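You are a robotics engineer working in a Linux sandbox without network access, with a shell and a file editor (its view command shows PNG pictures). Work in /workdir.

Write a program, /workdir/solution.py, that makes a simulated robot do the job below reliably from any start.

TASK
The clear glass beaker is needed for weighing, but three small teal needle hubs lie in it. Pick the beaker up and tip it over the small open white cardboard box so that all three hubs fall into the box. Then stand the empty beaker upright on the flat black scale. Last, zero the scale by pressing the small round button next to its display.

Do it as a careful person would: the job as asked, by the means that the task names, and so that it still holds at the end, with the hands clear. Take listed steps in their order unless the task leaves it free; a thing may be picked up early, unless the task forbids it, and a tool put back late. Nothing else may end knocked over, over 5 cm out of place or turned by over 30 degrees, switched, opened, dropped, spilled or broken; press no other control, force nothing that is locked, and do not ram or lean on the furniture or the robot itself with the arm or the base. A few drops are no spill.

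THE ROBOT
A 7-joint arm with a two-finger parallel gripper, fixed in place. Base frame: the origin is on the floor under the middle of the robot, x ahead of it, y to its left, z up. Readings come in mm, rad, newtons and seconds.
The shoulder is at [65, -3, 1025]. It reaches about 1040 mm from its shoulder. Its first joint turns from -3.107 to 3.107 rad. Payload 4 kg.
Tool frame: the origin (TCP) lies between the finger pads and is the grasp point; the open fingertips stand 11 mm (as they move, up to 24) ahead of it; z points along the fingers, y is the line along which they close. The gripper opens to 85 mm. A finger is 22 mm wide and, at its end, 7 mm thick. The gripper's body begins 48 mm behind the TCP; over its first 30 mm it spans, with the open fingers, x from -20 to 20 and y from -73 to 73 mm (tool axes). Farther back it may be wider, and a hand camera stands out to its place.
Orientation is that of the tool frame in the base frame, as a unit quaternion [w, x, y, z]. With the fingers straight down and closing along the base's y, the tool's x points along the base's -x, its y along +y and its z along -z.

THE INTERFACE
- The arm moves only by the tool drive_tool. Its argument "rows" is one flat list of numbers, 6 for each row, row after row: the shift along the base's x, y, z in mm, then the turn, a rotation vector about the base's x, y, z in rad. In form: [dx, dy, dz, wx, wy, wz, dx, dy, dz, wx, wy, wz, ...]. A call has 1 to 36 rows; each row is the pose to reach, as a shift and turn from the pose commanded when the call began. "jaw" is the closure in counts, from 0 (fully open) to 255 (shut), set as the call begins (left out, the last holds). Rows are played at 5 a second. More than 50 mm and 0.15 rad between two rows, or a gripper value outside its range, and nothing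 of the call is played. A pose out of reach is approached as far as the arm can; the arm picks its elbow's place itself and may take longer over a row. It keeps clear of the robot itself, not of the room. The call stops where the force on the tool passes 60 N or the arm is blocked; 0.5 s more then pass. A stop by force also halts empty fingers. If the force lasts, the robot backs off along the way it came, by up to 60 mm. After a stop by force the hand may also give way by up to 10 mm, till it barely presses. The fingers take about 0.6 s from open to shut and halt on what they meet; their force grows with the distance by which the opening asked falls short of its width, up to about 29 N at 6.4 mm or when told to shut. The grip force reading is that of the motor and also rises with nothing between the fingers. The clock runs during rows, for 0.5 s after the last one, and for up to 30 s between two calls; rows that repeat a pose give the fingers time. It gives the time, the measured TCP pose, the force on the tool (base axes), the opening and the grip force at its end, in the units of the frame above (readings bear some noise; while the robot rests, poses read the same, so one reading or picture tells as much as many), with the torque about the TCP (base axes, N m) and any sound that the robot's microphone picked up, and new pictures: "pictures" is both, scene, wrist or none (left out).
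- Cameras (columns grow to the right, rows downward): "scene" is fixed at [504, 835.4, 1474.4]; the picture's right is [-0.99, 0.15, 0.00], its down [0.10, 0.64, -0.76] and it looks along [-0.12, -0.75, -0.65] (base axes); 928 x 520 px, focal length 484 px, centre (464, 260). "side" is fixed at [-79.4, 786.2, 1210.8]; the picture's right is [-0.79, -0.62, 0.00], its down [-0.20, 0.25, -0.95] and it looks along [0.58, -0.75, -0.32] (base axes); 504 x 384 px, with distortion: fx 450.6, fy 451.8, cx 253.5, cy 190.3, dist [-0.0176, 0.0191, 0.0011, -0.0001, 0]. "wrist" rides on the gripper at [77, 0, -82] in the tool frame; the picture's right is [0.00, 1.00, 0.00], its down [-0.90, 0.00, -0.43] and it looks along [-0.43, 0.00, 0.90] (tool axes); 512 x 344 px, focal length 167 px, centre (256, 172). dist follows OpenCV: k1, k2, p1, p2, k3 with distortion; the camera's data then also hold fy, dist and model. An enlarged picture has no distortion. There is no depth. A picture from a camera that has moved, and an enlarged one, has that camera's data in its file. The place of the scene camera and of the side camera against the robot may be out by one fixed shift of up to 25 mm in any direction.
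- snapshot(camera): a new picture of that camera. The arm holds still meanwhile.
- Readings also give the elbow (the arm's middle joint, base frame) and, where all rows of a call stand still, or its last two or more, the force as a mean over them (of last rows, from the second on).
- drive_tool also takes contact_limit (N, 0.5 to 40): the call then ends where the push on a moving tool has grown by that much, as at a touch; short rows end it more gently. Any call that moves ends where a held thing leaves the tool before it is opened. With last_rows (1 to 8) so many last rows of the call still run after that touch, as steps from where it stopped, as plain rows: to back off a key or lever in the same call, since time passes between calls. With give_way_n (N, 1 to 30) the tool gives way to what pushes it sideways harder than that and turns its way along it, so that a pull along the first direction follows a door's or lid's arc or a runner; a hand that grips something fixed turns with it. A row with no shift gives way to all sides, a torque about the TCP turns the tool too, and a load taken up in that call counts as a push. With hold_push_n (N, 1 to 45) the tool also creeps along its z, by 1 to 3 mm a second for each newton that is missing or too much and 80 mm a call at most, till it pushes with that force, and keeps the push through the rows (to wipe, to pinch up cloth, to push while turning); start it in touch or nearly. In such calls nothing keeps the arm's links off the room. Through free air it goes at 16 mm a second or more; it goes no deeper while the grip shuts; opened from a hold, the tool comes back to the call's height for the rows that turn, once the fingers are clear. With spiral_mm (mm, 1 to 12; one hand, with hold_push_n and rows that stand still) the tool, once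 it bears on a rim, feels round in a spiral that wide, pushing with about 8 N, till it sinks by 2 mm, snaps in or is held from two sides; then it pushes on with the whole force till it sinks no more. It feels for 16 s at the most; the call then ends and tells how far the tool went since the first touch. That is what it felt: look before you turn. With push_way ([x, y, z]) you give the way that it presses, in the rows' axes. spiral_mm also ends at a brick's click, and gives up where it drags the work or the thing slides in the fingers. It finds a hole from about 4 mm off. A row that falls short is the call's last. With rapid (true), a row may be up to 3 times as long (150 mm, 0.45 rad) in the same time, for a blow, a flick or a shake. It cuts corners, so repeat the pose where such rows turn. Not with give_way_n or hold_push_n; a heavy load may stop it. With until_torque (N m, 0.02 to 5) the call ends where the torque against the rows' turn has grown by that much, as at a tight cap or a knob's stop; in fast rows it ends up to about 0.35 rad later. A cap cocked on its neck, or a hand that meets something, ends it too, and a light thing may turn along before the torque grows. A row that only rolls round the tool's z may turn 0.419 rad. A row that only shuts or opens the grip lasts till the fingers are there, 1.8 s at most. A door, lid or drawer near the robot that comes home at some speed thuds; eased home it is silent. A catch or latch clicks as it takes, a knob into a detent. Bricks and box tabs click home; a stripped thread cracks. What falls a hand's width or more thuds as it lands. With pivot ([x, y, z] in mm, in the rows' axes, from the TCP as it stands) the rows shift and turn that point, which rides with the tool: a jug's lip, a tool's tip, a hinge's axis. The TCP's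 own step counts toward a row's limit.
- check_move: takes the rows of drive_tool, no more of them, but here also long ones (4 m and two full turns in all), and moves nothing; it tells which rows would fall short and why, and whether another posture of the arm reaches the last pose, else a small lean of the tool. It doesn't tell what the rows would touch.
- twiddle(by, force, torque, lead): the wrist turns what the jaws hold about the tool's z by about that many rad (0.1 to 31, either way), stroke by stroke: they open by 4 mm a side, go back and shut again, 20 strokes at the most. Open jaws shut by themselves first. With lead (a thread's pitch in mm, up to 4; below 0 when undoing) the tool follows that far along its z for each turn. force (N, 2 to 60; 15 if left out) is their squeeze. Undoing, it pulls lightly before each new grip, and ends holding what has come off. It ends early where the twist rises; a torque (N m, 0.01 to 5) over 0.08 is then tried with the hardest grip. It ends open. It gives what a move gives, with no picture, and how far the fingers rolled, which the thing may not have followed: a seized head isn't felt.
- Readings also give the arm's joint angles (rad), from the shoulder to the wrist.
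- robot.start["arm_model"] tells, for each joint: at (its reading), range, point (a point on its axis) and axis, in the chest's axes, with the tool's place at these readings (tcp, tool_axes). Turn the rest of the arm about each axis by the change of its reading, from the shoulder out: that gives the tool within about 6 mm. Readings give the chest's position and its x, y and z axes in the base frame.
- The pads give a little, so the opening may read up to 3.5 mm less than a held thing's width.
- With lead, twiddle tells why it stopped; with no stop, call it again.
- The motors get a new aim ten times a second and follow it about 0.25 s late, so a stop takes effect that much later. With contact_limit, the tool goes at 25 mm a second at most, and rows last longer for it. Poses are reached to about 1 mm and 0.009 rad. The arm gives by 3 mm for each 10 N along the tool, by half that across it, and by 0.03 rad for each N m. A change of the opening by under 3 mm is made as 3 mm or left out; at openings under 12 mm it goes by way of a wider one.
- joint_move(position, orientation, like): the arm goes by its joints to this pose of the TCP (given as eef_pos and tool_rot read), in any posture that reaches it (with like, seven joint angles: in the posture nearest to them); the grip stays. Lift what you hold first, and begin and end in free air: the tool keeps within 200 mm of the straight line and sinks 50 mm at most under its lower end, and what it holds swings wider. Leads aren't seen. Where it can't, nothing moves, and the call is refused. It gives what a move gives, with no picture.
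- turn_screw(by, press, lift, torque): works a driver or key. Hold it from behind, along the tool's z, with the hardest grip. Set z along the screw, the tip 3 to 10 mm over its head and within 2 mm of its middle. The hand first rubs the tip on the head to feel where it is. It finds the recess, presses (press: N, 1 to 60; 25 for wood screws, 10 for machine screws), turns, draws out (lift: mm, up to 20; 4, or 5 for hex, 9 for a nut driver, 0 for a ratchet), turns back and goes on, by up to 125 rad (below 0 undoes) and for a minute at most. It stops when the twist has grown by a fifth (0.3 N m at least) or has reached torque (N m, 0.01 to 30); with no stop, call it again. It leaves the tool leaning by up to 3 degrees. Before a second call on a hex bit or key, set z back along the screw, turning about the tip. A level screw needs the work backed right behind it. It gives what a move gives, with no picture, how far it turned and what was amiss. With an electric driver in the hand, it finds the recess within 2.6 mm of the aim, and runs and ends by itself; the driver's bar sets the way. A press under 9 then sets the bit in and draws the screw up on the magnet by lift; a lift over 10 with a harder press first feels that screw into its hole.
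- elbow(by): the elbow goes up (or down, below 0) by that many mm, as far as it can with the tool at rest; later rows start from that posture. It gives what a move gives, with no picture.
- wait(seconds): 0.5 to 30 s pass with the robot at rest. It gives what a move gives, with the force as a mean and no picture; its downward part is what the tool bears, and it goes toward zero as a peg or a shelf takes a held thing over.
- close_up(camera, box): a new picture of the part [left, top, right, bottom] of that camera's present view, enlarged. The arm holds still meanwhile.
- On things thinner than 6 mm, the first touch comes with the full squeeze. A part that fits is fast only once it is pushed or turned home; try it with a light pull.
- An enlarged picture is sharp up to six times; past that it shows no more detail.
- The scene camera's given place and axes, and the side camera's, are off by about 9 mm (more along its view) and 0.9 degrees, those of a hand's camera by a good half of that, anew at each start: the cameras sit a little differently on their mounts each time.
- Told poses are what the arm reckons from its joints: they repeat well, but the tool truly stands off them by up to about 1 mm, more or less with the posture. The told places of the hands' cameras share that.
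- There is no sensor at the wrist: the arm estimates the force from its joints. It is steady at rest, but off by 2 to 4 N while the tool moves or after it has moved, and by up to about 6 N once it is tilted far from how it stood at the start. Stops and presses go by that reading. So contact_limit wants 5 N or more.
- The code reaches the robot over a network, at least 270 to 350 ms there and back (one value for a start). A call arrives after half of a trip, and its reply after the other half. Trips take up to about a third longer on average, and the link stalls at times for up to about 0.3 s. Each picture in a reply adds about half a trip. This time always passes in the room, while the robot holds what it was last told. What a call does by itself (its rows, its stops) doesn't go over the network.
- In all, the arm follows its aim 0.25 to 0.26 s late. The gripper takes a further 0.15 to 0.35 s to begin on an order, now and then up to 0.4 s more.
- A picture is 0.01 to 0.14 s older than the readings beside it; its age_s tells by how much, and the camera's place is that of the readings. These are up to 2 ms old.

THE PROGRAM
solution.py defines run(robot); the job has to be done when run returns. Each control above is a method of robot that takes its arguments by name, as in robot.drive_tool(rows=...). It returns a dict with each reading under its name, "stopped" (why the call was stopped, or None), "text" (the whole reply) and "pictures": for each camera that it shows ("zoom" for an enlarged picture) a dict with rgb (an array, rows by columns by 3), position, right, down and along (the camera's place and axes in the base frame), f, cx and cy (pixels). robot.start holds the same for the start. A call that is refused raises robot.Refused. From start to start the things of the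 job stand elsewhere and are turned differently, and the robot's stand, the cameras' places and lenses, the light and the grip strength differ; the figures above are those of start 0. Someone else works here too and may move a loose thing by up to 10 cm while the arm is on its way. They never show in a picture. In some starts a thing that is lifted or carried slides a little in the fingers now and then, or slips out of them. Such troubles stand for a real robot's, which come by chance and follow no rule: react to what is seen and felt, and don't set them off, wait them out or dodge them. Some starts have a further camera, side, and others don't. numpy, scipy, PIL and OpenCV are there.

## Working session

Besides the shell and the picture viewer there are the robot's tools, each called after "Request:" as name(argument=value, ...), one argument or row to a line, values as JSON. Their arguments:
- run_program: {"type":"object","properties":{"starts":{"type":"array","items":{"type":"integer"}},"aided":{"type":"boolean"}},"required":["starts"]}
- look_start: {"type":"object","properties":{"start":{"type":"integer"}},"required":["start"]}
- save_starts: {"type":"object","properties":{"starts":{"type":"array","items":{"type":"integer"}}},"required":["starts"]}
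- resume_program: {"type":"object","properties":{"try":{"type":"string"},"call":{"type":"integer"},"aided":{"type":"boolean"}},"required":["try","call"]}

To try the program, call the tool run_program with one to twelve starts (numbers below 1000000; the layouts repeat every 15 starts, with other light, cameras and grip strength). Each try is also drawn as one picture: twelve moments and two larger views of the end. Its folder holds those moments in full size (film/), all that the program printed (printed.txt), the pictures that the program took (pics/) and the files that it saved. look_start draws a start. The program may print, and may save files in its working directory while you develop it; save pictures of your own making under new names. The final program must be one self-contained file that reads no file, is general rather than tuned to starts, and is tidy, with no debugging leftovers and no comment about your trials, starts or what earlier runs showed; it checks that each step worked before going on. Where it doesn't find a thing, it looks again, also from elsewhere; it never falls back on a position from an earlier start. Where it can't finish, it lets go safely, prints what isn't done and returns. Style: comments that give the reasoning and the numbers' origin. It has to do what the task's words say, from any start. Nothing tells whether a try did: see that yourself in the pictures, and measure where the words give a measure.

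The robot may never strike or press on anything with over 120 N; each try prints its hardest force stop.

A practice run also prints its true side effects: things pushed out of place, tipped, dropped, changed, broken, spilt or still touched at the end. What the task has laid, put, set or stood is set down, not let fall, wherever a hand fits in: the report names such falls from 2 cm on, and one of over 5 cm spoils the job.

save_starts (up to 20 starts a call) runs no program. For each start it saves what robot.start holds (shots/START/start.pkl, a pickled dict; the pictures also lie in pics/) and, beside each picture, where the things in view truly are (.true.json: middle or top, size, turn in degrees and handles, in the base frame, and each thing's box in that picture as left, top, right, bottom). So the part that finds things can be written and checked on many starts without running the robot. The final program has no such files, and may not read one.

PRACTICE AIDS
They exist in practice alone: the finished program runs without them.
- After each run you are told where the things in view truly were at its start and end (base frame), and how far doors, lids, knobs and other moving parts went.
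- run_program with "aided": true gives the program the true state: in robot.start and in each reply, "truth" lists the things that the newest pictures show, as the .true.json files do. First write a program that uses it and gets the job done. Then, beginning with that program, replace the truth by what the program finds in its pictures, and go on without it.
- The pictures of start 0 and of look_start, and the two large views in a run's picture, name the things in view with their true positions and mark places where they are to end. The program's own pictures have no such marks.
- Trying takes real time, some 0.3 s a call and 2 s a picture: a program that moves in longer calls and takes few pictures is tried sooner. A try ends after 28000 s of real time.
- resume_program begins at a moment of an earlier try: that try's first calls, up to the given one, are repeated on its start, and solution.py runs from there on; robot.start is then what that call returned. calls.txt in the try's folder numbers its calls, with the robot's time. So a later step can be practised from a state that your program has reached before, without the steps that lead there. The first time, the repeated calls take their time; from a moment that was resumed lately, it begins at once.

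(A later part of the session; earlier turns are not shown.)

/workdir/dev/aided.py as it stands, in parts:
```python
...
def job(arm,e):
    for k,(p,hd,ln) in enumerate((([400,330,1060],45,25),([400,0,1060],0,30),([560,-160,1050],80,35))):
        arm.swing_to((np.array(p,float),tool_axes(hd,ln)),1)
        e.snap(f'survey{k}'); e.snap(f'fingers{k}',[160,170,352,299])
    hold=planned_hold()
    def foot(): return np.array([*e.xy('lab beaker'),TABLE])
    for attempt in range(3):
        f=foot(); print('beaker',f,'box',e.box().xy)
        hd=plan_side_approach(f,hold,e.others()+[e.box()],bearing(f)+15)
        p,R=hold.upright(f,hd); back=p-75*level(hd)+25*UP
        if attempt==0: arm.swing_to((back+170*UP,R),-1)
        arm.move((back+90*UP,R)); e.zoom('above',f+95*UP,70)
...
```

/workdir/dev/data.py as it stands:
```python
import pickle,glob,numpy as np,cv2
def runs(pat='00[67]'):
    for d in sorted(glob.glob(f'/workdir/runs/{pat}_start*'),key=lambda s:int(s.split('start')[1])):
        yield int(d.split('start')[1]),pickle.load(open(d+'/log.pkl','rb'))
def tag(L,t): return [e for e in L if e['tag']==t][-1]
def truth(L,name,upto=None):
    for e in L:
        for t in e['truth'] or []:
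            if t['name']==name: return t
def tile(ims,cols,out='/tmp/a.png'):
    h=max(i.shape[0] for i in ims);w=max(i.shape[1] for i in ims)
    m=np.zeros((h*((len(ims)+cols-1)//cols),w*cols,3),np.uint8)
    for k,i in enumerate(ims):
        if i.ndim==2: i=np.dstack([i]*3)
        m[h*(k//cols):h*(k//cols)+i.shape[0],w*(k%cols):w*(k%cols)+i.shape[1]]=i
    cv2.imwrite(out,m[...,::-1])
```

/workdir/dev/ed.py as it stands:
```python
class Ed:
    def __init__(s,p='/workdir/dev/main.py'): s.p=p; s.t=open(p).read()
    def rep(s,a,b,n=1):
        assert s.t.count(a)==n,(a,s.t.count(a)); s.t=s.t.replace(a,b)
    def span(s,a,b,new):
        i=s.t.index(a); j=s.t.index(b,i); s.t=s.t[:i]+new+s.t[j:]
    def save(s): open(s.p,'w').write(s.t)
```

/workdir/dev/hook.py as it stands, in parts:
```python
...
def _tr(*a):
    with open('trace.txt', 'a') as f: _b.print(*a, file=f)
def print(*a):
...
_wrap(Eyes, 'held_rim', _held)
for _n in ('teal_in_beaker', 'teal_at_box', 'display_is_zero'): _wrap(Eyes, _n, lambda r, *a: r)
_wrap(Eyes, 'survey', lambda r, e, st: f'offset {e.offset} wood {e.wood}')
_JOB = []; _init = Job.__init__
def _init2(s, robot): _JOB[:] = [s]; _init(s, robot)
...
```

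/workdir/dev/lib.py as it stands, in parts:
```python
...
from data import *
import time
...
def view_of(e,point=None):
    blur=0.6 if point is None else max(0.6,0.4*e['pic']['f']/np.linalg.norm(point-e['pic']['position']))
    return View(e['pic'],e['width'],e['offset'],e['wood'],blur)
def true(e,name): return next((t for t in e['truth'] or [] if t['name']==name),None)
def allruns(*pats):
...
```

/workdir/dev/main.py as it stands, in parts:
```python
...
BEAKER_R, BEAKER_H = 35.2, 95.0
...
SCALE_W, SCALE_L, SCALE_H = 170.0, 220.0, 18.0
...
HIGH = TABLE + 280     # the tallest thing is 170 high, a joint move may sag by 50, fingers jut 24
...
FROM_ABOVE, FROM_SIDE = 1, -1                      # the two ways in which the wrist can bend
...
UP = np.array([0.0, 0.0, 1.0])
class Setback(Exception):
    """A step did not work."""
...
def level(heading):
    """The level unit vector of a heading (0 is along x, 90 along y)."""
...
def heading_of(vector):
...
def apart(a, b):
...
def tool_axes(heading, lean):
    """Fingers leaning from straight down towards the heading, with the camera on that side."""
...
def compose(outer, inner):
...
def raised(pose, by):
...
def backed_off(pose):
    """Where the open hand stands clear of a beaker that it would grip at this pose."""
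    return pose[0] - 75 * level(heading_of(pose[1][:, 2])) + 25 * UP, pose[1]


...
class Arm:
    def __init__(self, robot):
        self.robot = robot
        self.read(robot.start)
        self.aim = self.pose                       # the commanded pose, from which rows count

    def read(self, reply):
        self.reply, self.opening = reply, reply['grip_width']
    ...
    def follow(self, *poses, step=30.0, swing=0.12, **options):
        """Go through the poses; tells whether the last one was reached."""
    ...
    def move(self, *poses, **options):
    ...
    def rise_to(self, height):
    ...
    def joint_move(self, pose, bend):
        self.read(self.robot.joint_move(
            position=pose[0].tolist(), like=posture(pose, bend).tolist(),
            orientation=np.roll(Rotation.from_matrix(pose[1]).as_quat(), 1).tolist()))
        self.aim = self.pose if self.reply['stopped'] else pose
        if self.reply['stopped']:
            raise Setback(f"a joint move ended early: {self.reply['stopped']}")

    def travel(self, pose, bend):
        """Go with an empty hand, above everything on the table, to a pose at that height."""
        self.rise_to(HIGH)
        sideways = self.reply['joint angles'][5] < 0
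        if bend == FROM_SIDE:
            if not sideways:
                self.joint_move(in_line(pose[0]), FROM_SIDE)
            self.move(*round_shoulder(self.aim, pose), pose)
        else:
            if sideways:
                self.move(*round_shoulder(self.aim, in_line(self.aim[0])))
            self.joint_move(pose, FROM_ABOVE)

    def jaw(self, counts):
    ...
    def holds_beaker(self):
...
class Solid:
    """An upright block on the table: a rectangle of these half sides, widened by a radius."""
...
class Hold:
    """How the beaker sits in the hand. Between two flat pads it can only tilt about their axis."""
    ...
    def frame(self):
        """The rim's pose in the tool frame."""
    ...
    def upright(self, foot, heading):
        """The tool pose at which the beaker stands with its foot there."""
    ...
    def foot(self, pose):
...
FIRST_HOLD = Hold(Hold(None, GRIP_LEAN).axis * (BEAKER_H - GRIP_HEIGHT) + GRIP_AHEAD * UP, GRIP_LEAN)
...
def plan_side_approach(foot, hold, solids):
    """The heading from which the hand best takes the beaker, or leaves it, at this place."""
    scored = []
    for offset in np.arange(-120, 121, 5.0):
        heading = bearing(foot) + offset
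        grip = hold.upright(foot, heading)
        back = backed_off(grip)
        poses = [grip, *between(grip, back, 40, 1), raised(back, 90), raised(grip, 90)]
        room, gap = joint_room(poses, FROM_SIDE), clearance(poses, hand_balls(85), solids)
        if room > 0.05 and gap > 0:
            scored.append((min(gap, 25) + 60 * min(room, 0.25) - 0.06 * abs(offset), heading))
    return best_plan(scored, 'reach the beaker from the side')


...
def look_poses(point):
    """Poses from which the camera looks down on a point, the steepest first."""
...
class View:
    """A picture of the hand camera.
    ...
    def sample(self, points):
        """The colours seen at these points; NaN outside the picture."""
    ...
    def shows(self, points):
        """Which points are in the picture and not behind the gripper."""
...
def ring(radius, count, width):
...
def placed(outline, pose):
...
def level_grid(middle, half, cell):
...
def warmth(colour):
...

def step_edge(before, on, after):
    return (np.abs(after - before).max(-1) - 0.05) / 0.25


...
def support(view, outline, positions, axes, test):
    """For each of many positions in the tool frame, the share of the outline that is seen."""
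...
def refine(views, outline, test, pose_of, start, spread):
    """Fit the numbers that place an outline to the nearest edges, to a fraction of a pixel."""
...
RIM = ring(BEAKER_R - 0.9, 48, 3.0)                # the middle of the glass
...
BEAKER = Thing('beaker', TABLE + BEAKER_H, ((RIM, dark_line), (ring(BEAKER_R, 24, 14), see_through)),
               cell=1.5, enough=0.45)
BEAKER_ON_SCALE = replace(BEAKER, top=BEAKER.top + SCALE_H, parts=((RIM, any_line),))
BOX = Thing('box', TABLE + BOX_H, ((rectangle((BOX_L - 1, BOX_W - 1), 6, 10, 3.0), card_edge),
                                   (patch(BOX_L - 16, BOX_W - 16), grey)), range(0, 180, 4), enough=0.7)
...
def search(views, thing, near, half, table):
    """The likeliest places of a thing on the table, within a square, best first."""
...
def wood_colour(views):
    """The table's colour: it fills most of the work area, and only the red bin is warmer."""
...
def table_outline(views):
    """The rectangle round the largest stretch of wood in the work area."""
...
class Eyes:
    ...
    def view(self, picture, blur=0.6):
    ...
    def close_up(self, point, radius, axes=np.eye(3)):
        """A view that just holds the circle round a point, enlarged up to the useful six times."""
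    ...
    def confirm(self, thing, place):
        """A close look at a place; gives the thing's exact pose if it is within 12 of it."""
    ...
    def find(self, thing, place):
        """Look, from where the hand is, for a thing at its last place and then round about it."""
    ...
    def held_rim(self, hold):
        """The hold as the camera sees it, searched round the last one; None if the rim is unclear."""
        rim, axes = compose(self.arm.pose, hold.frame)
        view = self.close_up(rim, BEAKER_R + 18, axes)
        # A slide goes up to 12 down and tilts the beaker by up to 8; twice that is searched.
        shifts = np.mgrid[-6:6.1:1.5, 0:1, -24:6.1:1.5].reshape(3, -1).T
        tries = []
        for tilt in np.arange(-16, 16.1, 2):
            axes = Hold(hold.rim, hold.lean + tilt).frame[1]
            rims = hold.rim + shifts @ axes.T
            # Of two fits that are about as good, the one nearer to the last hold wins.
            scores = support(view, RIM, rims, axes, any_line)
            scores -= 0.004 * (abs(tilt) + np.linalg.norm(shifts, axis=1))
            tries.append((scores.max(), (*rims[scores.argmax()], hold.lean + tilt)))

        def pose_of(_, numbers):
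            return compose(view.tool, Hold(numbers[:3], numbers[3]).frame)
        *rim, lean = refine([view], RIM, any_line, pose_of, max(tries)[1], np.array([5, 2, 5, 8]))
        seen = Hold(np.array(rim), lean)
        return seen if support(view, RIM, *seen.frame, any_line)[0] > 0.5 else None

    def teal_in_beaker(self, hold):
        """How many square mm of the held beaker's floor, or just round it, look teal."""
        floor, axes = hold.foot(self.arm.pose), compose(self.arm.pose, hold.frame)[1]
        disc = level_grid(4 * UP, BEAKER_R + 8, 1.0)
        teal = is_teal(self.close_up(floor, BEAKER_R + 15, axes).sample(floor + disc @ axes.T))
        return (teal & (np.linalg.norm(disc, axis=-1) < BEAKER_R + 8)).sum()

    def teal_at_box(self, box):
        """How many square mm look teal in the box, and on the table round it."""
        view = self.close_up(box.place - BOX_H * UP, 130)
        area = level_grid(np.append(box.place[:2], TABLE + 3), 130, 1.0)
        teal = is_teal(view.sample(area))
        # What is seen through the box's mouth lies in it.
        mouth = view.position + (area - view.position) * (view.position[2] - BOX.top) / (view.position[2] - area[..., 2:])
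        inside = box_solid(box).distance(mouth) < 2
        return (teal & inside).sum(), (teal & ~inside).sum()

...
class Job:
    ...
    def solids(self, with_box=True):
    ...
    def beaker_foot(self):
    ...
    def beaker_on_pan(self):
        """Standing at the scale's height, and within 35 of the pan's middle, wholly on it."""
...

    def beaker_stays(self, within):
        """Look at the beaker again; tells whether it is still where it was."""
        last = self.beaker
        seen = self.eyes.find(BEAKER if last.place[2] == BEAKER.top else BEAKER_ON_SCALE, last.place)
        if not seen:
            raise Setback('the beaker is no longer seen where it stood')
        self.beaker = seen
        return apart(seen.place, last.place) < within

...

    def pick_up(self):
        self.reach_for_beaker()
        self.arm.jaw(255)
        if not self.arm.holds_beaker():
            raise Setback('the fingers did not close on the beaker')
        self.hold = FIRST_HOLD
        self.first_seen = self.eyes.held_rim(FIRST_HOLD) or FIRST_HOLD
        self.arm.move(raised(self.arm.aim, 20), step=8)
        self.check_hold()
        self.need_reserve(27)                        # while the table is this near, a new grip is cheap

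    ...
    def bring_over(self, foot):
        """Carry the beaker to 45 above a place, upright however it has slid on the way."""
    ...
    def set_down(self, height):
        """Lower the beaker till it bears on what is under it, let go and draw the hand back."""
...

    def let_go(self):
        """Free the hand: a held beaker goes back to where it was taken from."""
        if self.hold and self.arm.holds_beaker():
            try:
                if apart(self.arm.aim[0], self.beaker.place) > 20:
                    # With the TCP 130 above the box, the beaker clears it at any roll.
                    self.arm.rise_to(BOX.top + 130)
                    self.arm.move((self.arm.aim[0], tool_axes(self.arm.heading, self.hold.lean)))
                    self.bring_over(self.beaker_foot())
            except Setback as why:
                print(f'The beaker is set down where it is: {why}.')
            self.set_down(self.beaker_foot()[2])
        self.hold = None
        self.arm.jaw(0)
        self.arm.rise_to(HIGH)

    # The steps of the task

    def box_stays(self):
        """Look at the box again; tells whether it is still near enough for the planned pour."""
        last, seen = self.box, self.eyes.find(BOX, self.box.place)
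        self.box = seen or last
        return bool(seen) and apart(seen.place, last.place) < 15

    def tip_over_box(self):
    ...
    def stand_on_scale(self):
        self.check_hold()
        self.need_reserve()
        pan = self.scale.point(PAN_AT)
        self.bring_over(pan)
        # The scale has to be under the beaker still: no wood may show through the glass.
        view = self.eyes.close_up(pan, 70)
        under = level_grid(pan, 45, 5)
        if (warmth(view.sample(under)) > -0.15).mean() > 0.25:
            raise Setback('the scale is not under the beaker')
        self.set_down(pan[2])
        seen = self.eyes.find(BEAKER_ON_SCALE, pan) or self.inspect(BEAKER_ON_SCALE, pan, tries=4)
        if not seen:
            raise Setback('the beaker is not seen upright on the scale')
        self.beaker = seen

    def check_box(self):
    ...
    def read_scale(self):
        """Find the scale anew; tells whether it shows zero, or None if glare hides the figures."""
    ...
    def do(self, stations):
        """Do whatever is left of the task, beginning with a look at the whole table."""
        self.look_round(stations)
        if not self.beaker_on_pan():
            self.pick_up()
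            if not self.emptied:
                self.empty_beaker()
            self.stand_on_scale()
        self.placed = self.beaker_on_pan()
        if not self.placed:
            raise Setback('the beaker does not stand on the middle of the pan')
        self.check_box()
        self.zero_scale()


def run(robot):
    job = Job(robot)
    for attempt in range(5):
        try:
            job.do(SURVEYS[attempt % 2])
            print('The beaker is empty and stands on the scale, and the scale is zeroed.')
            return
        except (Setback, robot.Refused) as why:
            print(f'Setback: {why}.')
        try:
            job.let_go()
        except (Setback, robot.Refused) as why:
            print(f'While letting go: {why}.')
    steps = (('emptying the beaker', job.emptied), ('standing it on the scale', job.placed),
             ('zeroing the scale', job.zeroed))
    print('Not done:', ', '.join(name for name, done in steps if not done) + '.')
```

View /tmp/a.png

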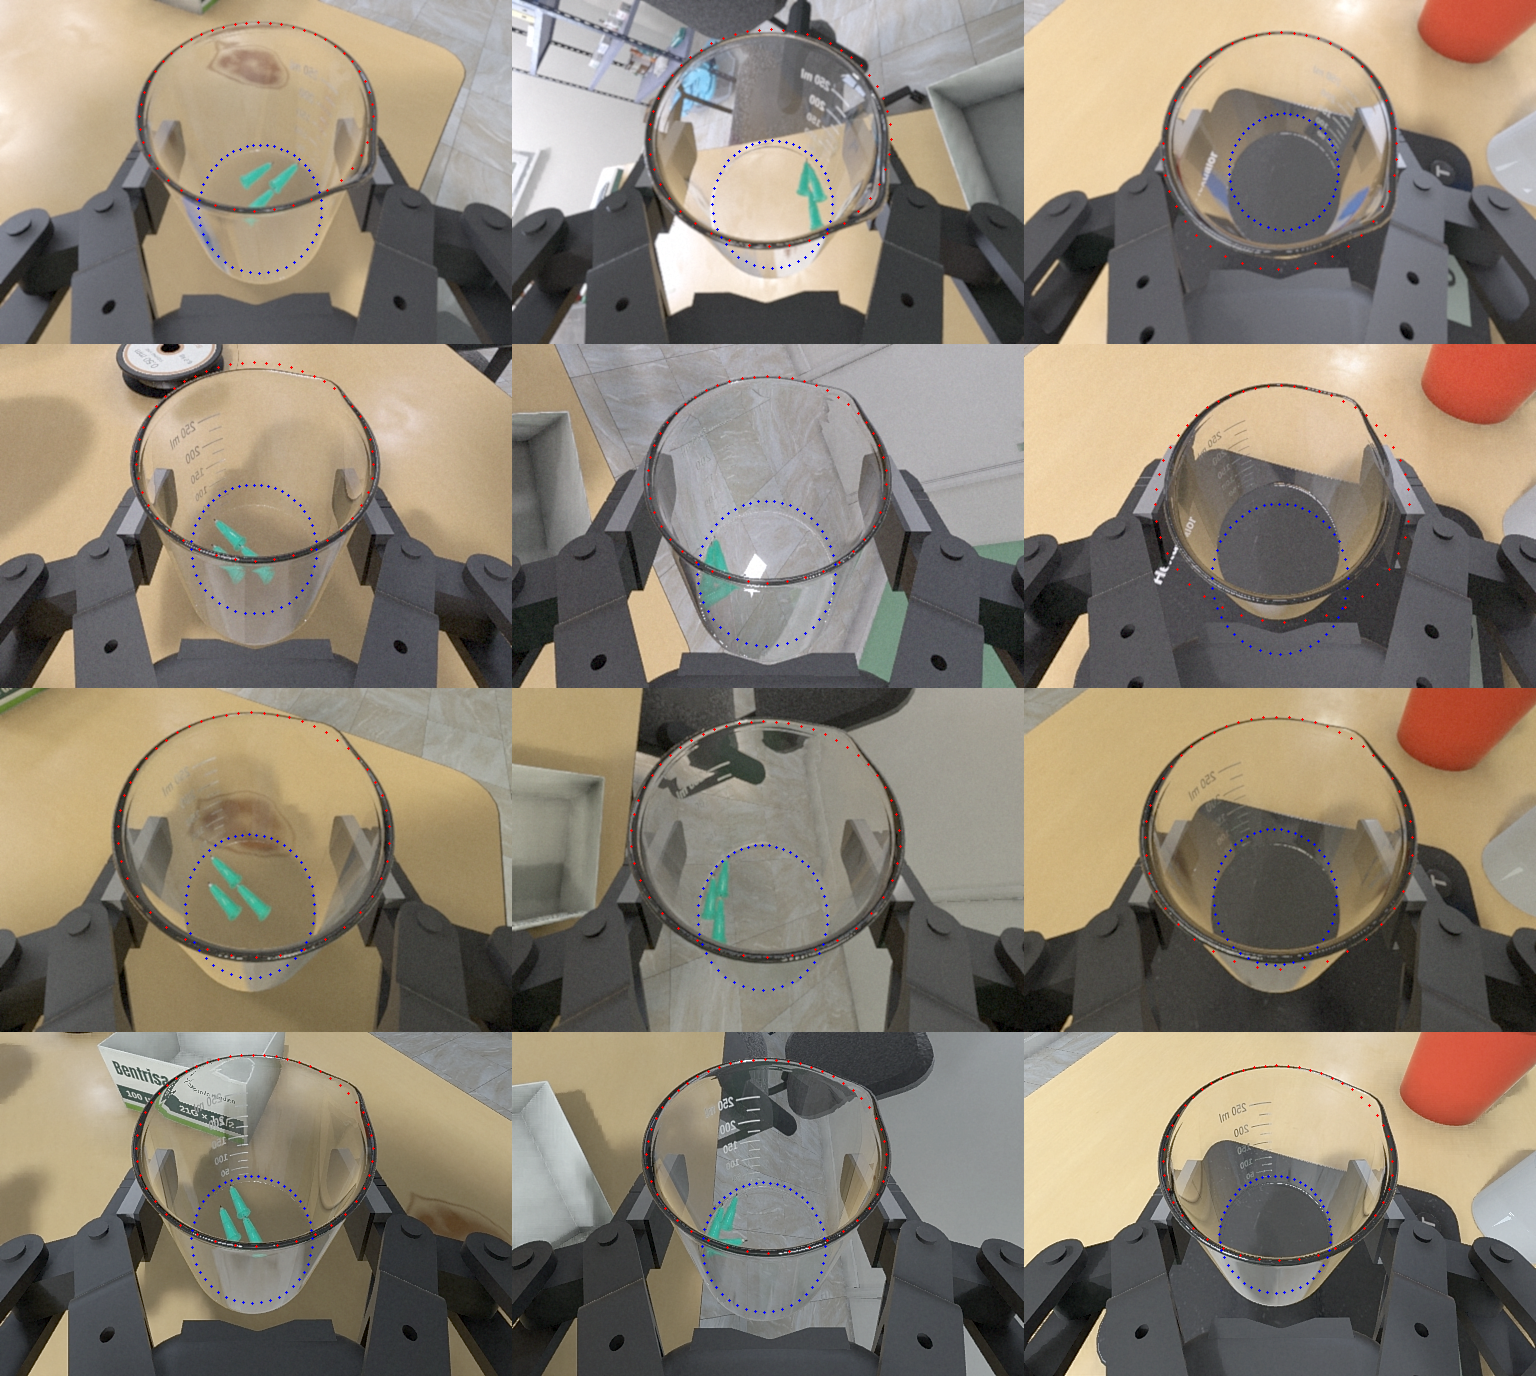

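```bash
cd /workdir; cat > /tmp/h.py <<'E'
exec(open('dev/lib.py').read())
import main
def lighter(before,on,after): return (after.mean(-1)-before.mean(-1))/0.3
def band(r0,r1,w): return np.vstack([ring(r0,36,-w),ring(r1,36,w)])
def fit(view,hold,outline,test,ys=2):
    shifts=np.mgrid[-6:6.1:1.0,0:1,-24:6.1:1.5].reshape(3,-1).T; tries=[]
    for tilt in np.arange(-16,16.1,2):
        axes=Hold(hold.rim,hold.lean+tilt).frame[1]; rims=hold.rim+shifts@axes.T
        sc=support(view,outline,rims,axes,test)-0.002*(abs(tilt)+np.linalg.norm(shifts,axis=1))
        tries.append((sc.max(),(*rims[sc.argmax()],hold.lean+tilt)))
    pose_of=lambda _,q: compose(view.tool,Hold(q[:3],q[3]).frame)
    *rim,lean=refine([view],outline,test,pose_of,max(tries)[1],np.array([5,ys,5,8])); h=Hold(np.array(rim),lean)
    return h,support(view,outline,*h.frame,test)[0]
V={'any':(RIM,any_line),'dark2':(ring(34.3,48,2.2),dark_line),'band':(band(33.2,35.4,1.0),lighter),'band2':(band(33.5,35.8,0.8),lighter),'band3':(band(33.8,35.8,1.0),lighter)}
D=[(nm,[e for e in L if e['tag'].endswith('held_rim')]) for nm,L in allruns('008','009')]
for k,(o,t) in V.items():
    rows=[]
    for nm,E in D:
        for e in E:
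            h0=Hold(**e['hold']); v=view_of(e,compose(e['pose'],h0.frame)[0]); h,s=fit(v,h0,o,t)
            T=true(e,'lab beaker'); p,R=e['pose']
            if e['tag']=='pick_up/held_rim': first=h; c0=R.T@(T['centre']-p); rows.append((0,0,0,s,h.lean-70)); continue
            g=Hold(h.rim-first.rim+FIRST_HOLD.rim,h.lean-first.lean+70)
            dc=(g.rim-47.5*g.axis)-(FIRST_HOLD.rim-47.5*FIRST_HOLD.axis)-(R.T@(T['centre']-p)-c0)
            tilt=np.degrees(np.arccos((R@g.axis)[2]))
            rows.append((2 if 'stand_on_scale/bring' in e['tag'] else 1,np.linalg.norm(dc),abs(tilt-T['tilt']),s,0))
    r=np.array(rows); out=f'{k:6s} bias {r[r[:,0]==0,4].mean():.1f}±{r[r[:,0]==0,4].std():.1f}'
    for kind in (1,2):
        q=r[r[:,0]==kind]; out+=f' | n{len(q)} centre {q[:,1].mean():.1f}/{q[:,1].max():.1f} tilt {q[:,2].mean():.1f}/{q[:,2].max():.1f} sup {q[:,3].min():.2f}..{q[:,3].mean():.2f}'
    print(out)
E
python3 /tmp/h.py
```

```text
any    bias -2.2±1.4 | n47 centre 1.8/6.9 tilt 0.8/5.9 sup 0.56..0.74 | n10 centre 3.3/20.1 tilt 2.0/7.5 sup 0.61..0.76
dark2  bias -2.4±1.2 | n47 centre 1.8/5.3 tilt 0.8/4.2 sup 0.48..0.71 | n10 centre 1.3/2.4 tilt 2.4/10.6 sup 0.55..0.72
band   bias -2.4±0.6 | n47 centre 1.4/5.8 tilt 0.6/3.8 sup 0.52..0.75 | n10 centre 1.2/2.7 tilt 1.3/5.4 sup 0.68..0.75
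band2  bias -2.5±0.9 | n47 centre 1.5/3.7 tilt 0.7/3.2 sup 0.56..0.74 | n10 centre 1.4/4.4 tilt 1.6/4.8 sup 0.64..0.73
band3  bias -2.4±0.5 | n47 centre 1.2/4.1 tilt 0.5/1.9 sup 0.61..0.75 | n10 centre 1.2/2.4 tilt 1.2/6.1 sup 0.68..0.75
```

```bash
cd /workdir; cat > /tmp/h.py <<'E'
exec(open('dev/lib.py').read())
M=pickle.load(open('/tmp/mounts.pkl','rb'))
ST=(ring(BEAKER_R,24,14),see_through)
V={'dark+st':((RIM,dark_line),ST),'any+st':((RIM,any_line),ST),'dark':((RIM,dark_line),),'any':((RIM,any_line),),'any2.2':((ring(34.3,48,2.2),any_line),)}
near=[(e,'top' if 'inspect' in e['tag'] else 'side') for nm,L in allruns('008','009') for e in L if e['tag'].endswith('confirm') and ('beaker_stays' in e['tag'] or 'locate/inspect' in e['tag'] and e['pose'][0][2]>1000 and true(e,'lab beaker') and apart(np.array(true(e,'lab beaker')['centre']),e['pic']['position'])<40)]
wide=[]
for n,L in runs():
    off=M[n][0]; P=[tag(L,f'survey{k}')['pic'] for k in range(3)]
    wood=wood_colour([View(p,85,off,np.zeros(3)) for p in P]); tb=table_outline([View(p,85,off,wood) for p in P])
    for t in ('above','pre','at'):
        e=tag(L,t); wide.append((View(e['pic'],85,off,wood),np.array(true(e,'lab beaker')['centre']),tb))
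for k,parts in V.items():
    th=replace(BEAKER,parts=parts); sc={'top':[],'side':[]}
    for e,kind in near:
        T=true(e,'lab beaker')
        if not T: continue
        T=np.array(T['centre']); v=view_of(e,T+47*UP)
        if not v.shows(placed(RIM,(T+47*UP,np.eye(3)))[0]).mean()>0.6: continue
        S=search([v],th,T,12,Solid(**e['table'])); sc[kind].append(S[0].score if S else 0)
    tr,fa=[],[]
    for v,T,tb in wide:
        S=search([v],th,T,120,tb); tr.append(max([s.score for s in S if apart(s.place,T)<8]+[0])); fa.append(max([s.score for s in S if apart(s.place,T)>=8]+[0]))
    print(k,'top',np.sort(sc['top'])[:3],'side',np.sort(sc['side'])[:6],len(sc['side']),'wide true',np.sort(tr)[:3],'false',np.sort(fa)[-4:])
E
python3 /tmp/h.py
```

```text
dark+st top [0.67 0.7  0.71] side [0.44 0.44 0.44 0.45 0.46 0.47] 42 wide true [0.58 0.58 0.59] false [0.3  0.31 0.33 0.4 ]
any+st top [0.68 0.71 0.71] side [0.46 0.46 0.47 0.48 0.48 0.49] 42 wide true [0.59 0.59 0.59] false [0.33 0.33 0.38 0.42]
dark top [0.72 0.76 0.78] side [0.57 0.61 0.61 0.61 0.61 0.61] 42 wide true [0.62 0.64 0.64] false [0.33 0.37 0.4  0.44]
any top [0.72 0.77 0.82] side [0.58 0.62 0.62 0.62 0.62 0.65] 42 wide true [0.64 0.65 0.65] false [0.38 0.42 0.44 0.47]
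any2.2 top [0.55 0.61 0.62] side [0.55 0.57 0.57 0.58 0.59 0.59] 42 wide true [0.46 0.49 0.53] false [0.33 0.33 0.33 0.38]
```

```bash
cd /workdir; python3 - <<'E'
import sys; sys.path.insert(0,'dev')
from ed import Ed
e=Ed()
e.rep("* level(heading_of(pose[1][:, 2])) + 25 * UP","* level(heading_of(pose[1][:, 2])) + 40 * UP")
e.rep("raised(back, 90), raised(grip, 90)]","raised(back, 75), raised(grip, 90)]")
# posture state
e.rep('''        self.aim = self.pose                       # the commanded pose, from which rows count
''','''        self.aim = self.pose                       # the commanded pose, from which rows count
        self.bend = FROM_ABOVE
''')
e.rep('''        self.aim = self.pose if self.reply['stopped'] else pose
        if self.reply['stopped']:
            raise Setback(f"a joint move ended early: {self.reply['stopped']}")
''','''        if self.reply['stopped']:
            self.aim = self.pose
            raise Setback(f"a joint move ended early: {self.reply['stopped']}")
        self.aim, self.bend = pose, bend
''')
e.rep("        sideways = self.reply['joint angles'][5] < 0\n","")
e.rep("            if not sideways:\n","            if self.bend == FROM_ABOVE:\n")
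e.rep("            if sideways:\n","            if self.bend == FROM_SIDE:\n")
# tests and things
e.rep('''def step_edge(''','''def lighter(before, on, after):
    return (after.mean(-1) - before.mean(-1)) / 0.3


def step_edge(''')
e.span("BEAKER_ON_SCALE = ","BOX = Thing",'''# From the side, and on the scale, the glass mirrors too much for the test of hue.
BEAKER_NEAR = replace(BEAKER, parts=((RIM, any_line),), enough=0.5)
BEAKER_ON_SCALE = replace(BEAKER_NEAR, top=BEAKER.top + SCALE_H)
# In the hand the rim is a dark band, 2 wide; of its two edges one shows against any background.
RIM_BAND = np.vstack([ring(BEAKER_R - 1.4, 36, -1.0), ring(BEAKER_R + 0.6, 36, 1.0)])
''')
e.span("        # A slide goes up to 12 down","    def teal_in_beaker",'''        # A slide goes some 5 to 20 down and tilts the beaker by up to 8; more than that is searched.
        shifts = np.mgrid[-8:8.1:1.0, 0:1, -30:6.1:1.5].reshape(3, -1).T
        tries = []
        for tilt in np.arange(-16, 16.1, 2):
            axes = Hold(hold.rim, hold.lean + tilt).frame[1]
            rims = hold.rim + shifts @ axes.T
            # Of two fits that are about as good, the one nearer to the last hold wins.
            scores = support(view, RIM_BAND, rims, axes, lighter)
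            scores -= 0.002 * (abs(tilt) + np.linalg.norm(shifts, axis=1))
            tries.append((scores.max(), (*rims[scores.argmax()], hold.lean + tilt)))

        def pose_of(_, numbers):
            return compose(view.tool, Hold(numbers[:3], numbers[3]).frame)
        *rim, lean = refine([view], RIM_BAND, lighter, pose_of, max(tries)[1], np.array([5, 2, 5, 8]))
        seen = Hold(np.array(rim), lean)
        return seen if support(view, RIM_BAND, *seen.frame, lighter)[0] > 0.45 else None

''')
e.rep('''    def teal_at_box''','''    def wood_under_beaker(self, hold):
        """Whether wood shows through the far half of the floor; the walls mirror it in any case."""
        floor, axes = hold.foot(self.arm.pose), compose(self.arm.pose, hold.frame)[1]
        points = level_grid(np.array([10.0, 0.0, 0.0]), 14, 2.0) @ axes.T + floor
        return np.nanmedian(warmth(self.close_up(floor, BEAKER_R + 15, axes).sample(points))) > -0.15

    def teal_at_box''')
e.span("    def beaker_stays(self","    def pick_up",'''    def check_beaker(self, within):
        """Look at the standing beaker again, and make sure that it is still where it was."""
        last = self.beaker.place
        seen = self.eyes.find(replace(BEAKER_NEAR, top=last[2]), last)
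        if not seen or apart(seen.place, last) > within:
            raise Setback('the beaker is no longer where it stood')
        self.beaker = seen

    def reach_for_beaker(self):
        """Bring the open fingers round the beaker, looking anew at each stage of the way."""
        heading = plan_side_approach(self.beaker_foot(), FIRST_HOLD, self.solids())

        def grip():
            return FIRST_HOLD.upright(self.beaker_foot(), heading)
        back = backed_off(grip())
        self.arm.travel(raised(back, HIGH - back[0][2]), FROM_SIDE)
        # Up to 15 is corrected on the way; in the end the open fingers leave 7 on either side.
        self.arm.move(raised(back, 75))
        self.check_beaker(15)
        self.arm.move(backed_off(grip()))
        self.check_beaker(15)
        self.arm.move(backed_off(grip()), grip(), step=10)
        self.check_beaker(5)

''')
e.span("    def let_go(self):","    # The steps of the task",'''    def let_go(self):
        """Free the hand and lift it clear. A held beaker goes back to where it was taken from."""
        at_home = self.beaker and self.arm.bend == FROM_SIDE and apart(self.arm.aim[0], self.beaker.place) < 25
        if self.hold and self.arm.holds_beaker():
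            if not at_home:
                try:
                    # With the TCP 130 above the box, the beaker clears it at any roll.
                    self.arm.rise_to(BOX.top + 130)
                    self.arm.move((self.arm.aim[0], tool_axes(self.arm.heading, self.hold.lean)))
                    self.bring_over(self.beaker_foot())
                except Setback as why:
                    print(f'The beaker is set down where it is: {why}.')
            self.set_down(self.beaker_foot()[2])
        else:
            self.hold = None
            self.arm.jaw(0)
            if at_home:
                self.arm.follow(backed_off(self.arm.aim), step=15)
        self.arm.rise_to(HIGH)

''')
e.span("        # The scale has to be under","        self.set_down(pan[2])",'''        if self.eyes.wood_under_beaker(self.hold):
            raise Setback('the scale is not under the beaker')
''')
e.rep('''        self.arm.jaw(255)
        self.read_scale()
''','''        self.arm.jaw(255)
        self.read_scale()
        self.placed = self.beaker_on_pan()
        if not self.placed:
            raise Setback('the beaker does not stand on the middle of the pan')
''')
e.rep('''        self.placed = self.beaker_on_pan()
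        if not self.placed:
            raise Setback('the beaker does not stand on the middle of the pan')
        self.check_box()
''','''        self.check_box()
''')
e.rep("for attempt in range(5):","for attempt in range(6):")
e.save()
h=Ed('/workdir/dev/hook.py')
h.rep("('teal_in_beaker', ","('wood_under_beaker', 'teal_in_beaker', ")
h.rep("_JOB = []; _init","""_EXTRA = True
_check_box = Job.check_box
def _cb(s):
    if _EXTRA:
        for pose in look_poses(s.beaker.place):
            s.arm.travel(pose, FROM_ABOVE); _tr('EXTRA'); s.eyes.confirm(BEAKER_ON_SCALE, s.beaker.place)
    _check_box(s)
Job.check_box = _cb
_JOB = []; _init""")
h.save()
E
cat dev/main.py dev/hook.py > solution.py; python3 -c "import solution"
cat > dev/summ.sh <<'E'
#!/bin/bash
# one compact block per run: prints, lowest scores, teal numbers
for d in $(ls -d /workdir/runs/$1_start* | sort -t t -k3 -n); do
python3 - "$d" <<'P'
import sys,re
d=sys.argv[1]; t=open(d+'/trace.txt').read()
sc={}
for m in re.finditer(r'^confirm \[\d+\] (\w+) (NONE|.*score (\S+))',t,re.M): sc.setdefault(m[1],[]).append('X' if m[2]=='NONE' else m[3][1:] if m[3][0]=='0' else '1')
held=[(float(m[1]),float(m[2])) if m[1] else None for m in re.finditer(r'^held_rim \[\d+\] (?:\[ *(\S+) .*?lean (\S+)|NONE)',t,re.M)]
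print(d.split('/')[-1],' '.join(k[:3]+':'+','.join(v) for k,v in sc.items()))
print('   hold',' '.join('None' if h is None else f'{h[0]:.0f}/{h[1]:.0f}' for h in held),'teal',re.findall(r'teal_in_beaker \S+ (\d+)',t),re.findall(r'int64\((\d+)\)',t),'disp',re.findall(r'display_is_zero \S+ (\w+)',t),'clicks',t.count('click'),'thud' if 'thud' in t else '')
for l in re.findall(r'^PRINT (.*)',t,re.M):
    if not l.startswith('The beaker is empty'): print('   !',l[:150])
P
done
E
chmod +x dev/summ.sh
```

```text
(no output)
```

Request:
run_program(
  starts=[4,9,21,22,23,25],
  aided=true,
)

```text
start 4: the program ran to its end; ended at 221 s after 85 calls; force stops 0; side effects: none; picture: runs/010_start4/film.png
truly, at the start (base frame, mm): lab beaker middle [413.0, 3.0, 797.0], turned 76.0 degrees; needle box middle [733.0, -52.0, 779.0], turned -86.0 degrees; kitchen scale pan top [415.0, 428.0, 768.0], turned 0.0 degrees; kitchen scale tare button middle [470.0, 324.0, 769.0], slid to -0.0 (shut 0.0, open 2.0)
truly, at the end (base frame, mm): lab beaker middle [417.0, 428.0, 815.0], turned 150.0 degrees; needle box middle [733.0, -52.0, 779.0], turned -86.0 degrees; kitchen scale pan top [415.0, 428.0, 768.0], turned 0.0 degrees; kitchen scale tare button middle [470.0, 324.0, 769.0], slid to -0.0 (shut 0.0, open 2.0); alcohol bottle cap middle [500.0, 250.0, 893.0], turned 10.0 degrees; alcohol bottle middle [500.0, 250.0, 824.0], turned 10.0 degrees; kitchen scale middle [415.0, 410.0, 759.0], turned 0.0 degrees; sharps bin flap middle [636.0, 328.0, 898.0], turned to 150.0 degrees (shut 0.0, open 150.0); sharps bin middle [650.0, 290.0, 817.0], turned 20.0 degrees
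truly, parts that move: kitchen scale tare button slides from 0 (shut) to 2 (open) mm: -0 at the start, -0 to 1.1 on the way, -0 at the end; sharps bin flap turns from 0 (shut) to 150 (open) degrees: 150 at the start, 150 to 150 on the way, 150 at the end
The beaker is empty and stands on the scale, and the scale is zeroed.

start 9: the program ran to its end; ended at 213 s after 85 calls; force stops 0; side effects: none; picture: runs/010_start9/film.png
truly, at the start (base frame, mm): lab beaker middle [505.0, -80.0, 797.0], turned 79.0 degrees; needle box middle [639.0, -42.0, 779.0], turned -100.0 degrees; kitchen scale pan top [415.0, 428.0, 768.0], turned 0.0 degrees; kitchen scale tare button middle [470.0, 324.0, 769.0], slid to -0.0 (shut 0.0, open 2.0); alcohol bottle cap middle [500.0, 250.0, 893.0], turned 10.0 degrees; kitchen scale middle [415.0, 410.0, 759.0], turned 0.0 degrees; alcohol bottle middle [500.0, 250.0, 824.0], turned 10.0 degrees
truly, at the end (base frame, mm): lab beaker middle [419.0, 427.0, 815.0], turned 149.0 degrees; needle box middle [639.0, -42.0, 779.0], turned -100.0 degrees; kitchen scale pan top [415.0, 428.0, 768.0], turned 0.0 degrees; kitchen scale tare button middle [470.0, 324.0, 769.0], slid to -0.0 (shut 0.0, open 2.0); alcohol bottle cap middle [500.0, 250.0, 893.0], turned 10.0 degrees; alcohol bottle middle [500.0, 250.0, 824.0], turned 10.0 degrees; kitchen scale middle [415.0, 410.0, 759.0], turned 0.0 degrees; sharps bin flap middle [636.0, 328.0, 898.0], turned to 150.0 degrees (shut 0.0, open 150.0); sharps bin middle [650.0, 290.0, 817.0], turned 20.0 degrees
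truly, parts that move: kitchen scale tare button slides from 0 (shut) to 2 (open) mm: -0 at the start, -0 to 0.9 on the way, -0 at the end; sharps bin flap turns from 0 (shut) to 150 (open) degrees: 150 at the start, 150 to 150 on the way, 150 at the end
The beaker is empty and stands on the scale, and the scale is zeroed.

start 21: the program ran to its end; ended at 214 s after 85 calls; force stops 0; side effects: none; picture: runs/010_start21/film.png
truly, at the start (base frame, mm): lab beaker middle [498.0, -2.0, 797.0], turned 29.0 degrees; needle box middle [831.0, -11.0, 779.0], turned 151.0 degrees; kitchen scale pan top [465.0, 478.0, 768.0], turned 0.0 degrees; kitchen scale tare button middle [520.0, 374.0, 769.0], slid to -0.0 (shut 0.0, open 2.0); alcohol bottle cap middle [550.0, 300.0, 893.0], turned 10.0 degrees; alcohol bottle middle [550.0, 300.0, 824.0], turned 10.0 degrees
truly, at the end (base frame, mm): lab beaker middle [467.0, 478.0, 815.0], turned 98.0 degrees; needle box middle [831.0, -11.0, 779.0], turned 151.0 degrees; kitchen scale pan top [465.0, 478.0, 768.0], turned 0.0 degrees; kitchen scale tare button middle [520.0, 374.0, 769.0], slid to -0.0 (shut 0.0, open 2.0); alcohol bottle cap middle [550.0, 300.0, 893.0], turned 10.0 degrees; alcohol bottle middle [550.0, 300.0, 824.0], turned 10.0 degrees; kitchen scale middle [465.0, 460.0, 759.0], turned 0.0 degrees; sharps bin flap middle [686.0, 378.0, 898.0], turned to 150.0 degrees (shut 0.0, open 150.0); sharps bin middle [700.0, 340.0, 817.0], turned 20.0 degrees
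truly, parts that move: kitchen scale tare button slides from 0 (shut) to 2 (open) mm: -0 at the start, -0 to 1.1 on the way, -0 at the end; sharps bin flap turns from 0 (shut) to 150 (open) degrees: 150 at the start, 150 to 150 on the way, 150 at the end
The beaker is empty and stands on the scale, and the scale is zeroed.

start 22: the program ran to its end; ended at 213 s after 85 calls; force stops 0; side effects: none; picture: runs/010_start22/film.png
truly, at the start (base frame, mm): lab beaker middle [485.0, -144.0, 797.0], turned 151.0 degrees; needle box middle [665.0, -63.0, 779.0], turned 162.0 degrees; kitchen scale pan top [465.0, 378.0, 768.0], turned 0.0 degrees; kitchen scale tare button middle [520.0, 274.0, 769.0], slid to -0.0 (shut 0.0, open 2.0); alcohol bottle cap middle [550.0, 200.0, 893.0], turned 10.0 degrees; sharps bin flap middle [686.0, 278.0, 898.0], turned to 150.0 degrees (shut 0.0, open 150.0); alcohol bottle middle [550.0, 200.0, 824.0], turned 10.0 degrees; kitchen scale middle [465.0, 360.0, 759.0], turned 0.0 degrees; sharps bin middle [700.0, 240.0, 817.0], turned 20.0 degrees
truly, at the end (base frame, mm): lab beaker middle [472.0, 378.0, 815.0], turned -127.0 degrees; needle box middle [665.0, -63.0, 779.0], turned 163.0 degrees; kitchen scale pan top [465.0, 378.0, 768.0], turned 0.0 degrees; kitchen scale tare button middle [520.0, 274.0, 769.0], slid to -0.0 (shut 0.0, open 2.0); alcohol bottle cap middle [550.0, 200.0, 893.0], turned 10.0 degrees; alcohol bottle middle [550.0, 200.0, 824.0], turned 10.0 degrees; kitchen scale middle [465.0, 360.0, 759.0], turned 0.0 degrees; sharps bin flap middle [686.0, 278.0, 898.0], turned to 150.0 degrees (shut 0.0, open 150.0); sharps bin middle [700.0, 240.0, 817.0], turned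 20.0 degrees
truly, parts that move: kitchen scale tare button slides from 0 (shut) to 2 (open) mm: -0 at the start, -0 to 1.3 on the way, -0 at the end; sharps bin flap turns from 0 (shut) to 150 (open) degrees: 150 at the start, 150 to 150 on the way, 150 at the end
The beaker is empty and stands on the scale, and the scale is zeroed.

start 23: the program ran to its end; ended at 212 s after 85 calls; force stops 0; side effects: none; picture: runs/010_start23/film.png
truly, at the start (base frame, mm): lab beaker middle [541.0, 70.0, 797.0], turned -127.0 degrees; needle box middle [572.0, -84.0, 779.0], turned -160.0 degrees; kitchen scale pan top [415.0, 428.0, 768.0], turned 0.0 degrees; kitchen scale tare button middle [470.0, 324.0, 769.0], slid to -0.0 (shut 0.0, open 2.0); alcohol bottle cap middle [500.0, 250.0, 893.0], turned 10.0 degrees; alcohol bottle middle [500.0, 250.0, 824.0], turned 10.0 degrees; sharps bin flap middle [636.0, 328.0, 898.0], turned to 150.0 degrees (shut 0.0, open 150.0)
truly, at the end (base frame, mm): lab beaker middle [416.0, 429.0, 815.0], turned -86.0 degrees; needle box middle [572.0, -84.0, 779.0], turned -161.0 degrees; kitchen scale pan top [415.0, 428.0, 768.0], turned 0.0 degrees; kitchen scale tare button middle [470.0, 324.0, 769.0], slid to -0.0 (shut 0.0, open 2.0); alcohol bottle cap middle [500.0, 250.0, 893.0], turned 10.0 degrees; alcohol bottle middle [500.0, 250.0, 824.0], turned 10.0 degrees; kitchen scale middle [415.0, 410.0, 759.0], turned 0.0 degrees; sharps bin flap middle [636.0, 328.0, 898.0], turned to 150.0 degrees (shut 0.0, open 150.0); sharps bin middle [650.0, 290.0, 817.0], turned 20.0 degrees
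truly, parts that move: kitchen scale tare button slides from 0 (shut) to 2 (open) mm: -0 at the start, -0 to 1.1 on the way, -0 at the end; sharps bin flap turns from 0 (shut) to 150 (open) degrees: 150 at the start, 150 to 150 on the way, 150 at the end
The beaker is empty and stands on the scale, and the scale is zeroed.

start 25: the program ran to its end; ended at 215 s after 85 calls; force stops 0; side effects: none; picture: runs/010_start25/film.png
truly, at the start (base frame, mm): lab beaker middle [431.0, 10.0, 797.0], turned -152.0 degrees; needle box middle [708.0, -10.0, 779.0], turned -84.0 degrees; kitchen scale pan top [465.0, 478.0, 768.0], turned 0.0 degrees; kitchen scale tare button middle [520.0, 374.0, 769.0], slid to -0.0 (shut 0.0, open 2.0); alcohol bottle cap middle [550.0, 300.0, 893.0], turned 10.0 degrees
truly, at the end (base frame, mm): lab beaker middle [468.0, 479.0, 815.0], turned -69.0 degrees; needle box middle [708.0, -10.0, 779.0], turned -84.0 degrees; kitchen scale pan top [465.0, 478.0, 768.0], turned 0.0 degrees; kitchen scale tare button middle [520.0, 374.0, 769.0], slid to -0.0 (shut 0.0, open 2.0); alcohol bottle cap middle [550.0, 300.0, 893.0], turned 10.0 degrees; alcohol bottle middle [550.0, 300.0, 824.0], turned 10.0 degrees; kitchen scale middle [465.0, 460.0, 759.0], turned 0.0 degrees; sharps bin flap middle [686.0, 378.0, 898.0], turned to 150.0 degrees (shut 0.0, open 150.0); sharps bin middle [700.0, 340.0, 817.0], turned 20.0 degrees
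truly, parts that move: kitchen scale tare button slides from 0 (shut) to 2 (open) mm: -0 at the start, -0 to 1.4 on the way, -0 at the end; sharps bin flap turns from 0 (shut) to 150 (open) degrees: 150 at the start, 150 to 150 on the way, 150 at the end
The beaker is empty and stands on the scale, and the scale is zeroed.
```

```bash
cd /workdir; dev/summ.sh 010
```

```text
010_start4 bin:X,X,.56 bot:.88 sca:1,.92,.95 box:1,.89,.64,1 bea:.79,.91,.76,.82,.76,X,X,X,.50
   hold 34/68 34/68 34/66 34/66 34/66 34/66 34/67 teal ['286', '0'] ['270', '0'] disp ['False', 'True'] clicks 1 
010_start9 bin:X,X,.51 bot:.80 sca:1,.91,.88 box:1,.91,.76,1 bea:.93,.87,.72,.63,.80,X,.52,X,.52
   hold 34/67 34/68 34/66 34/67 34/67 34/66 34/68 teal ['156', '0'] ['157', '0'] disp ['False', 'True'] clicks 1 
010_start21 bin:X,X,.66 bot:.91 sca:1,.92,.90 box:1,.93,.74,1 bea:.94,.88,.79,.76,.88,X,.55,X,.55
   hold 34/68 34/68 34/67 34/68 34/65 34/64 34/65 teal ['237', '0'] ['169', '0'] disp ['False', 'True'] clicks 1 
010_start22 bin:X,X,.57 bot:.89 sca:.96,.82,.84 box:1,.95,.91,1 bea:.74,.88,.84,.67,.69,X,X,X,.58
   hold 34/68 34/68 34/68 34/68 33/68 33/68 21/67 teal ['108', '0'] ['260', '0'] disp ['False', 'True'] clicks 1 
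010_start23 bin:X,X,.55 bot:.82 sca:1,.95,.94 box:1,.93,.78,1 bea:.86,.88,.79,.86,.69,X,.59,X,.55
   hold 34/68 34/68 34/68 34/66 34/66 34/68 34/68 teal ['105', '0'] ['187', '0'] disp ['False', 'True'] clicks 1 
010_start25 bin:X,X,.63 bot:.89 sca:1,.89,.89 box:1,.91,.73,1 bea:.71,.86,.85,.73,.80,X,X,X,.53
   hold 34/69 34/69 34/67 34/67 34/67 34/67 34/68 teal ['58', '0'] ['227', '0'] disp ['False', 'True'] clicks 1 
```

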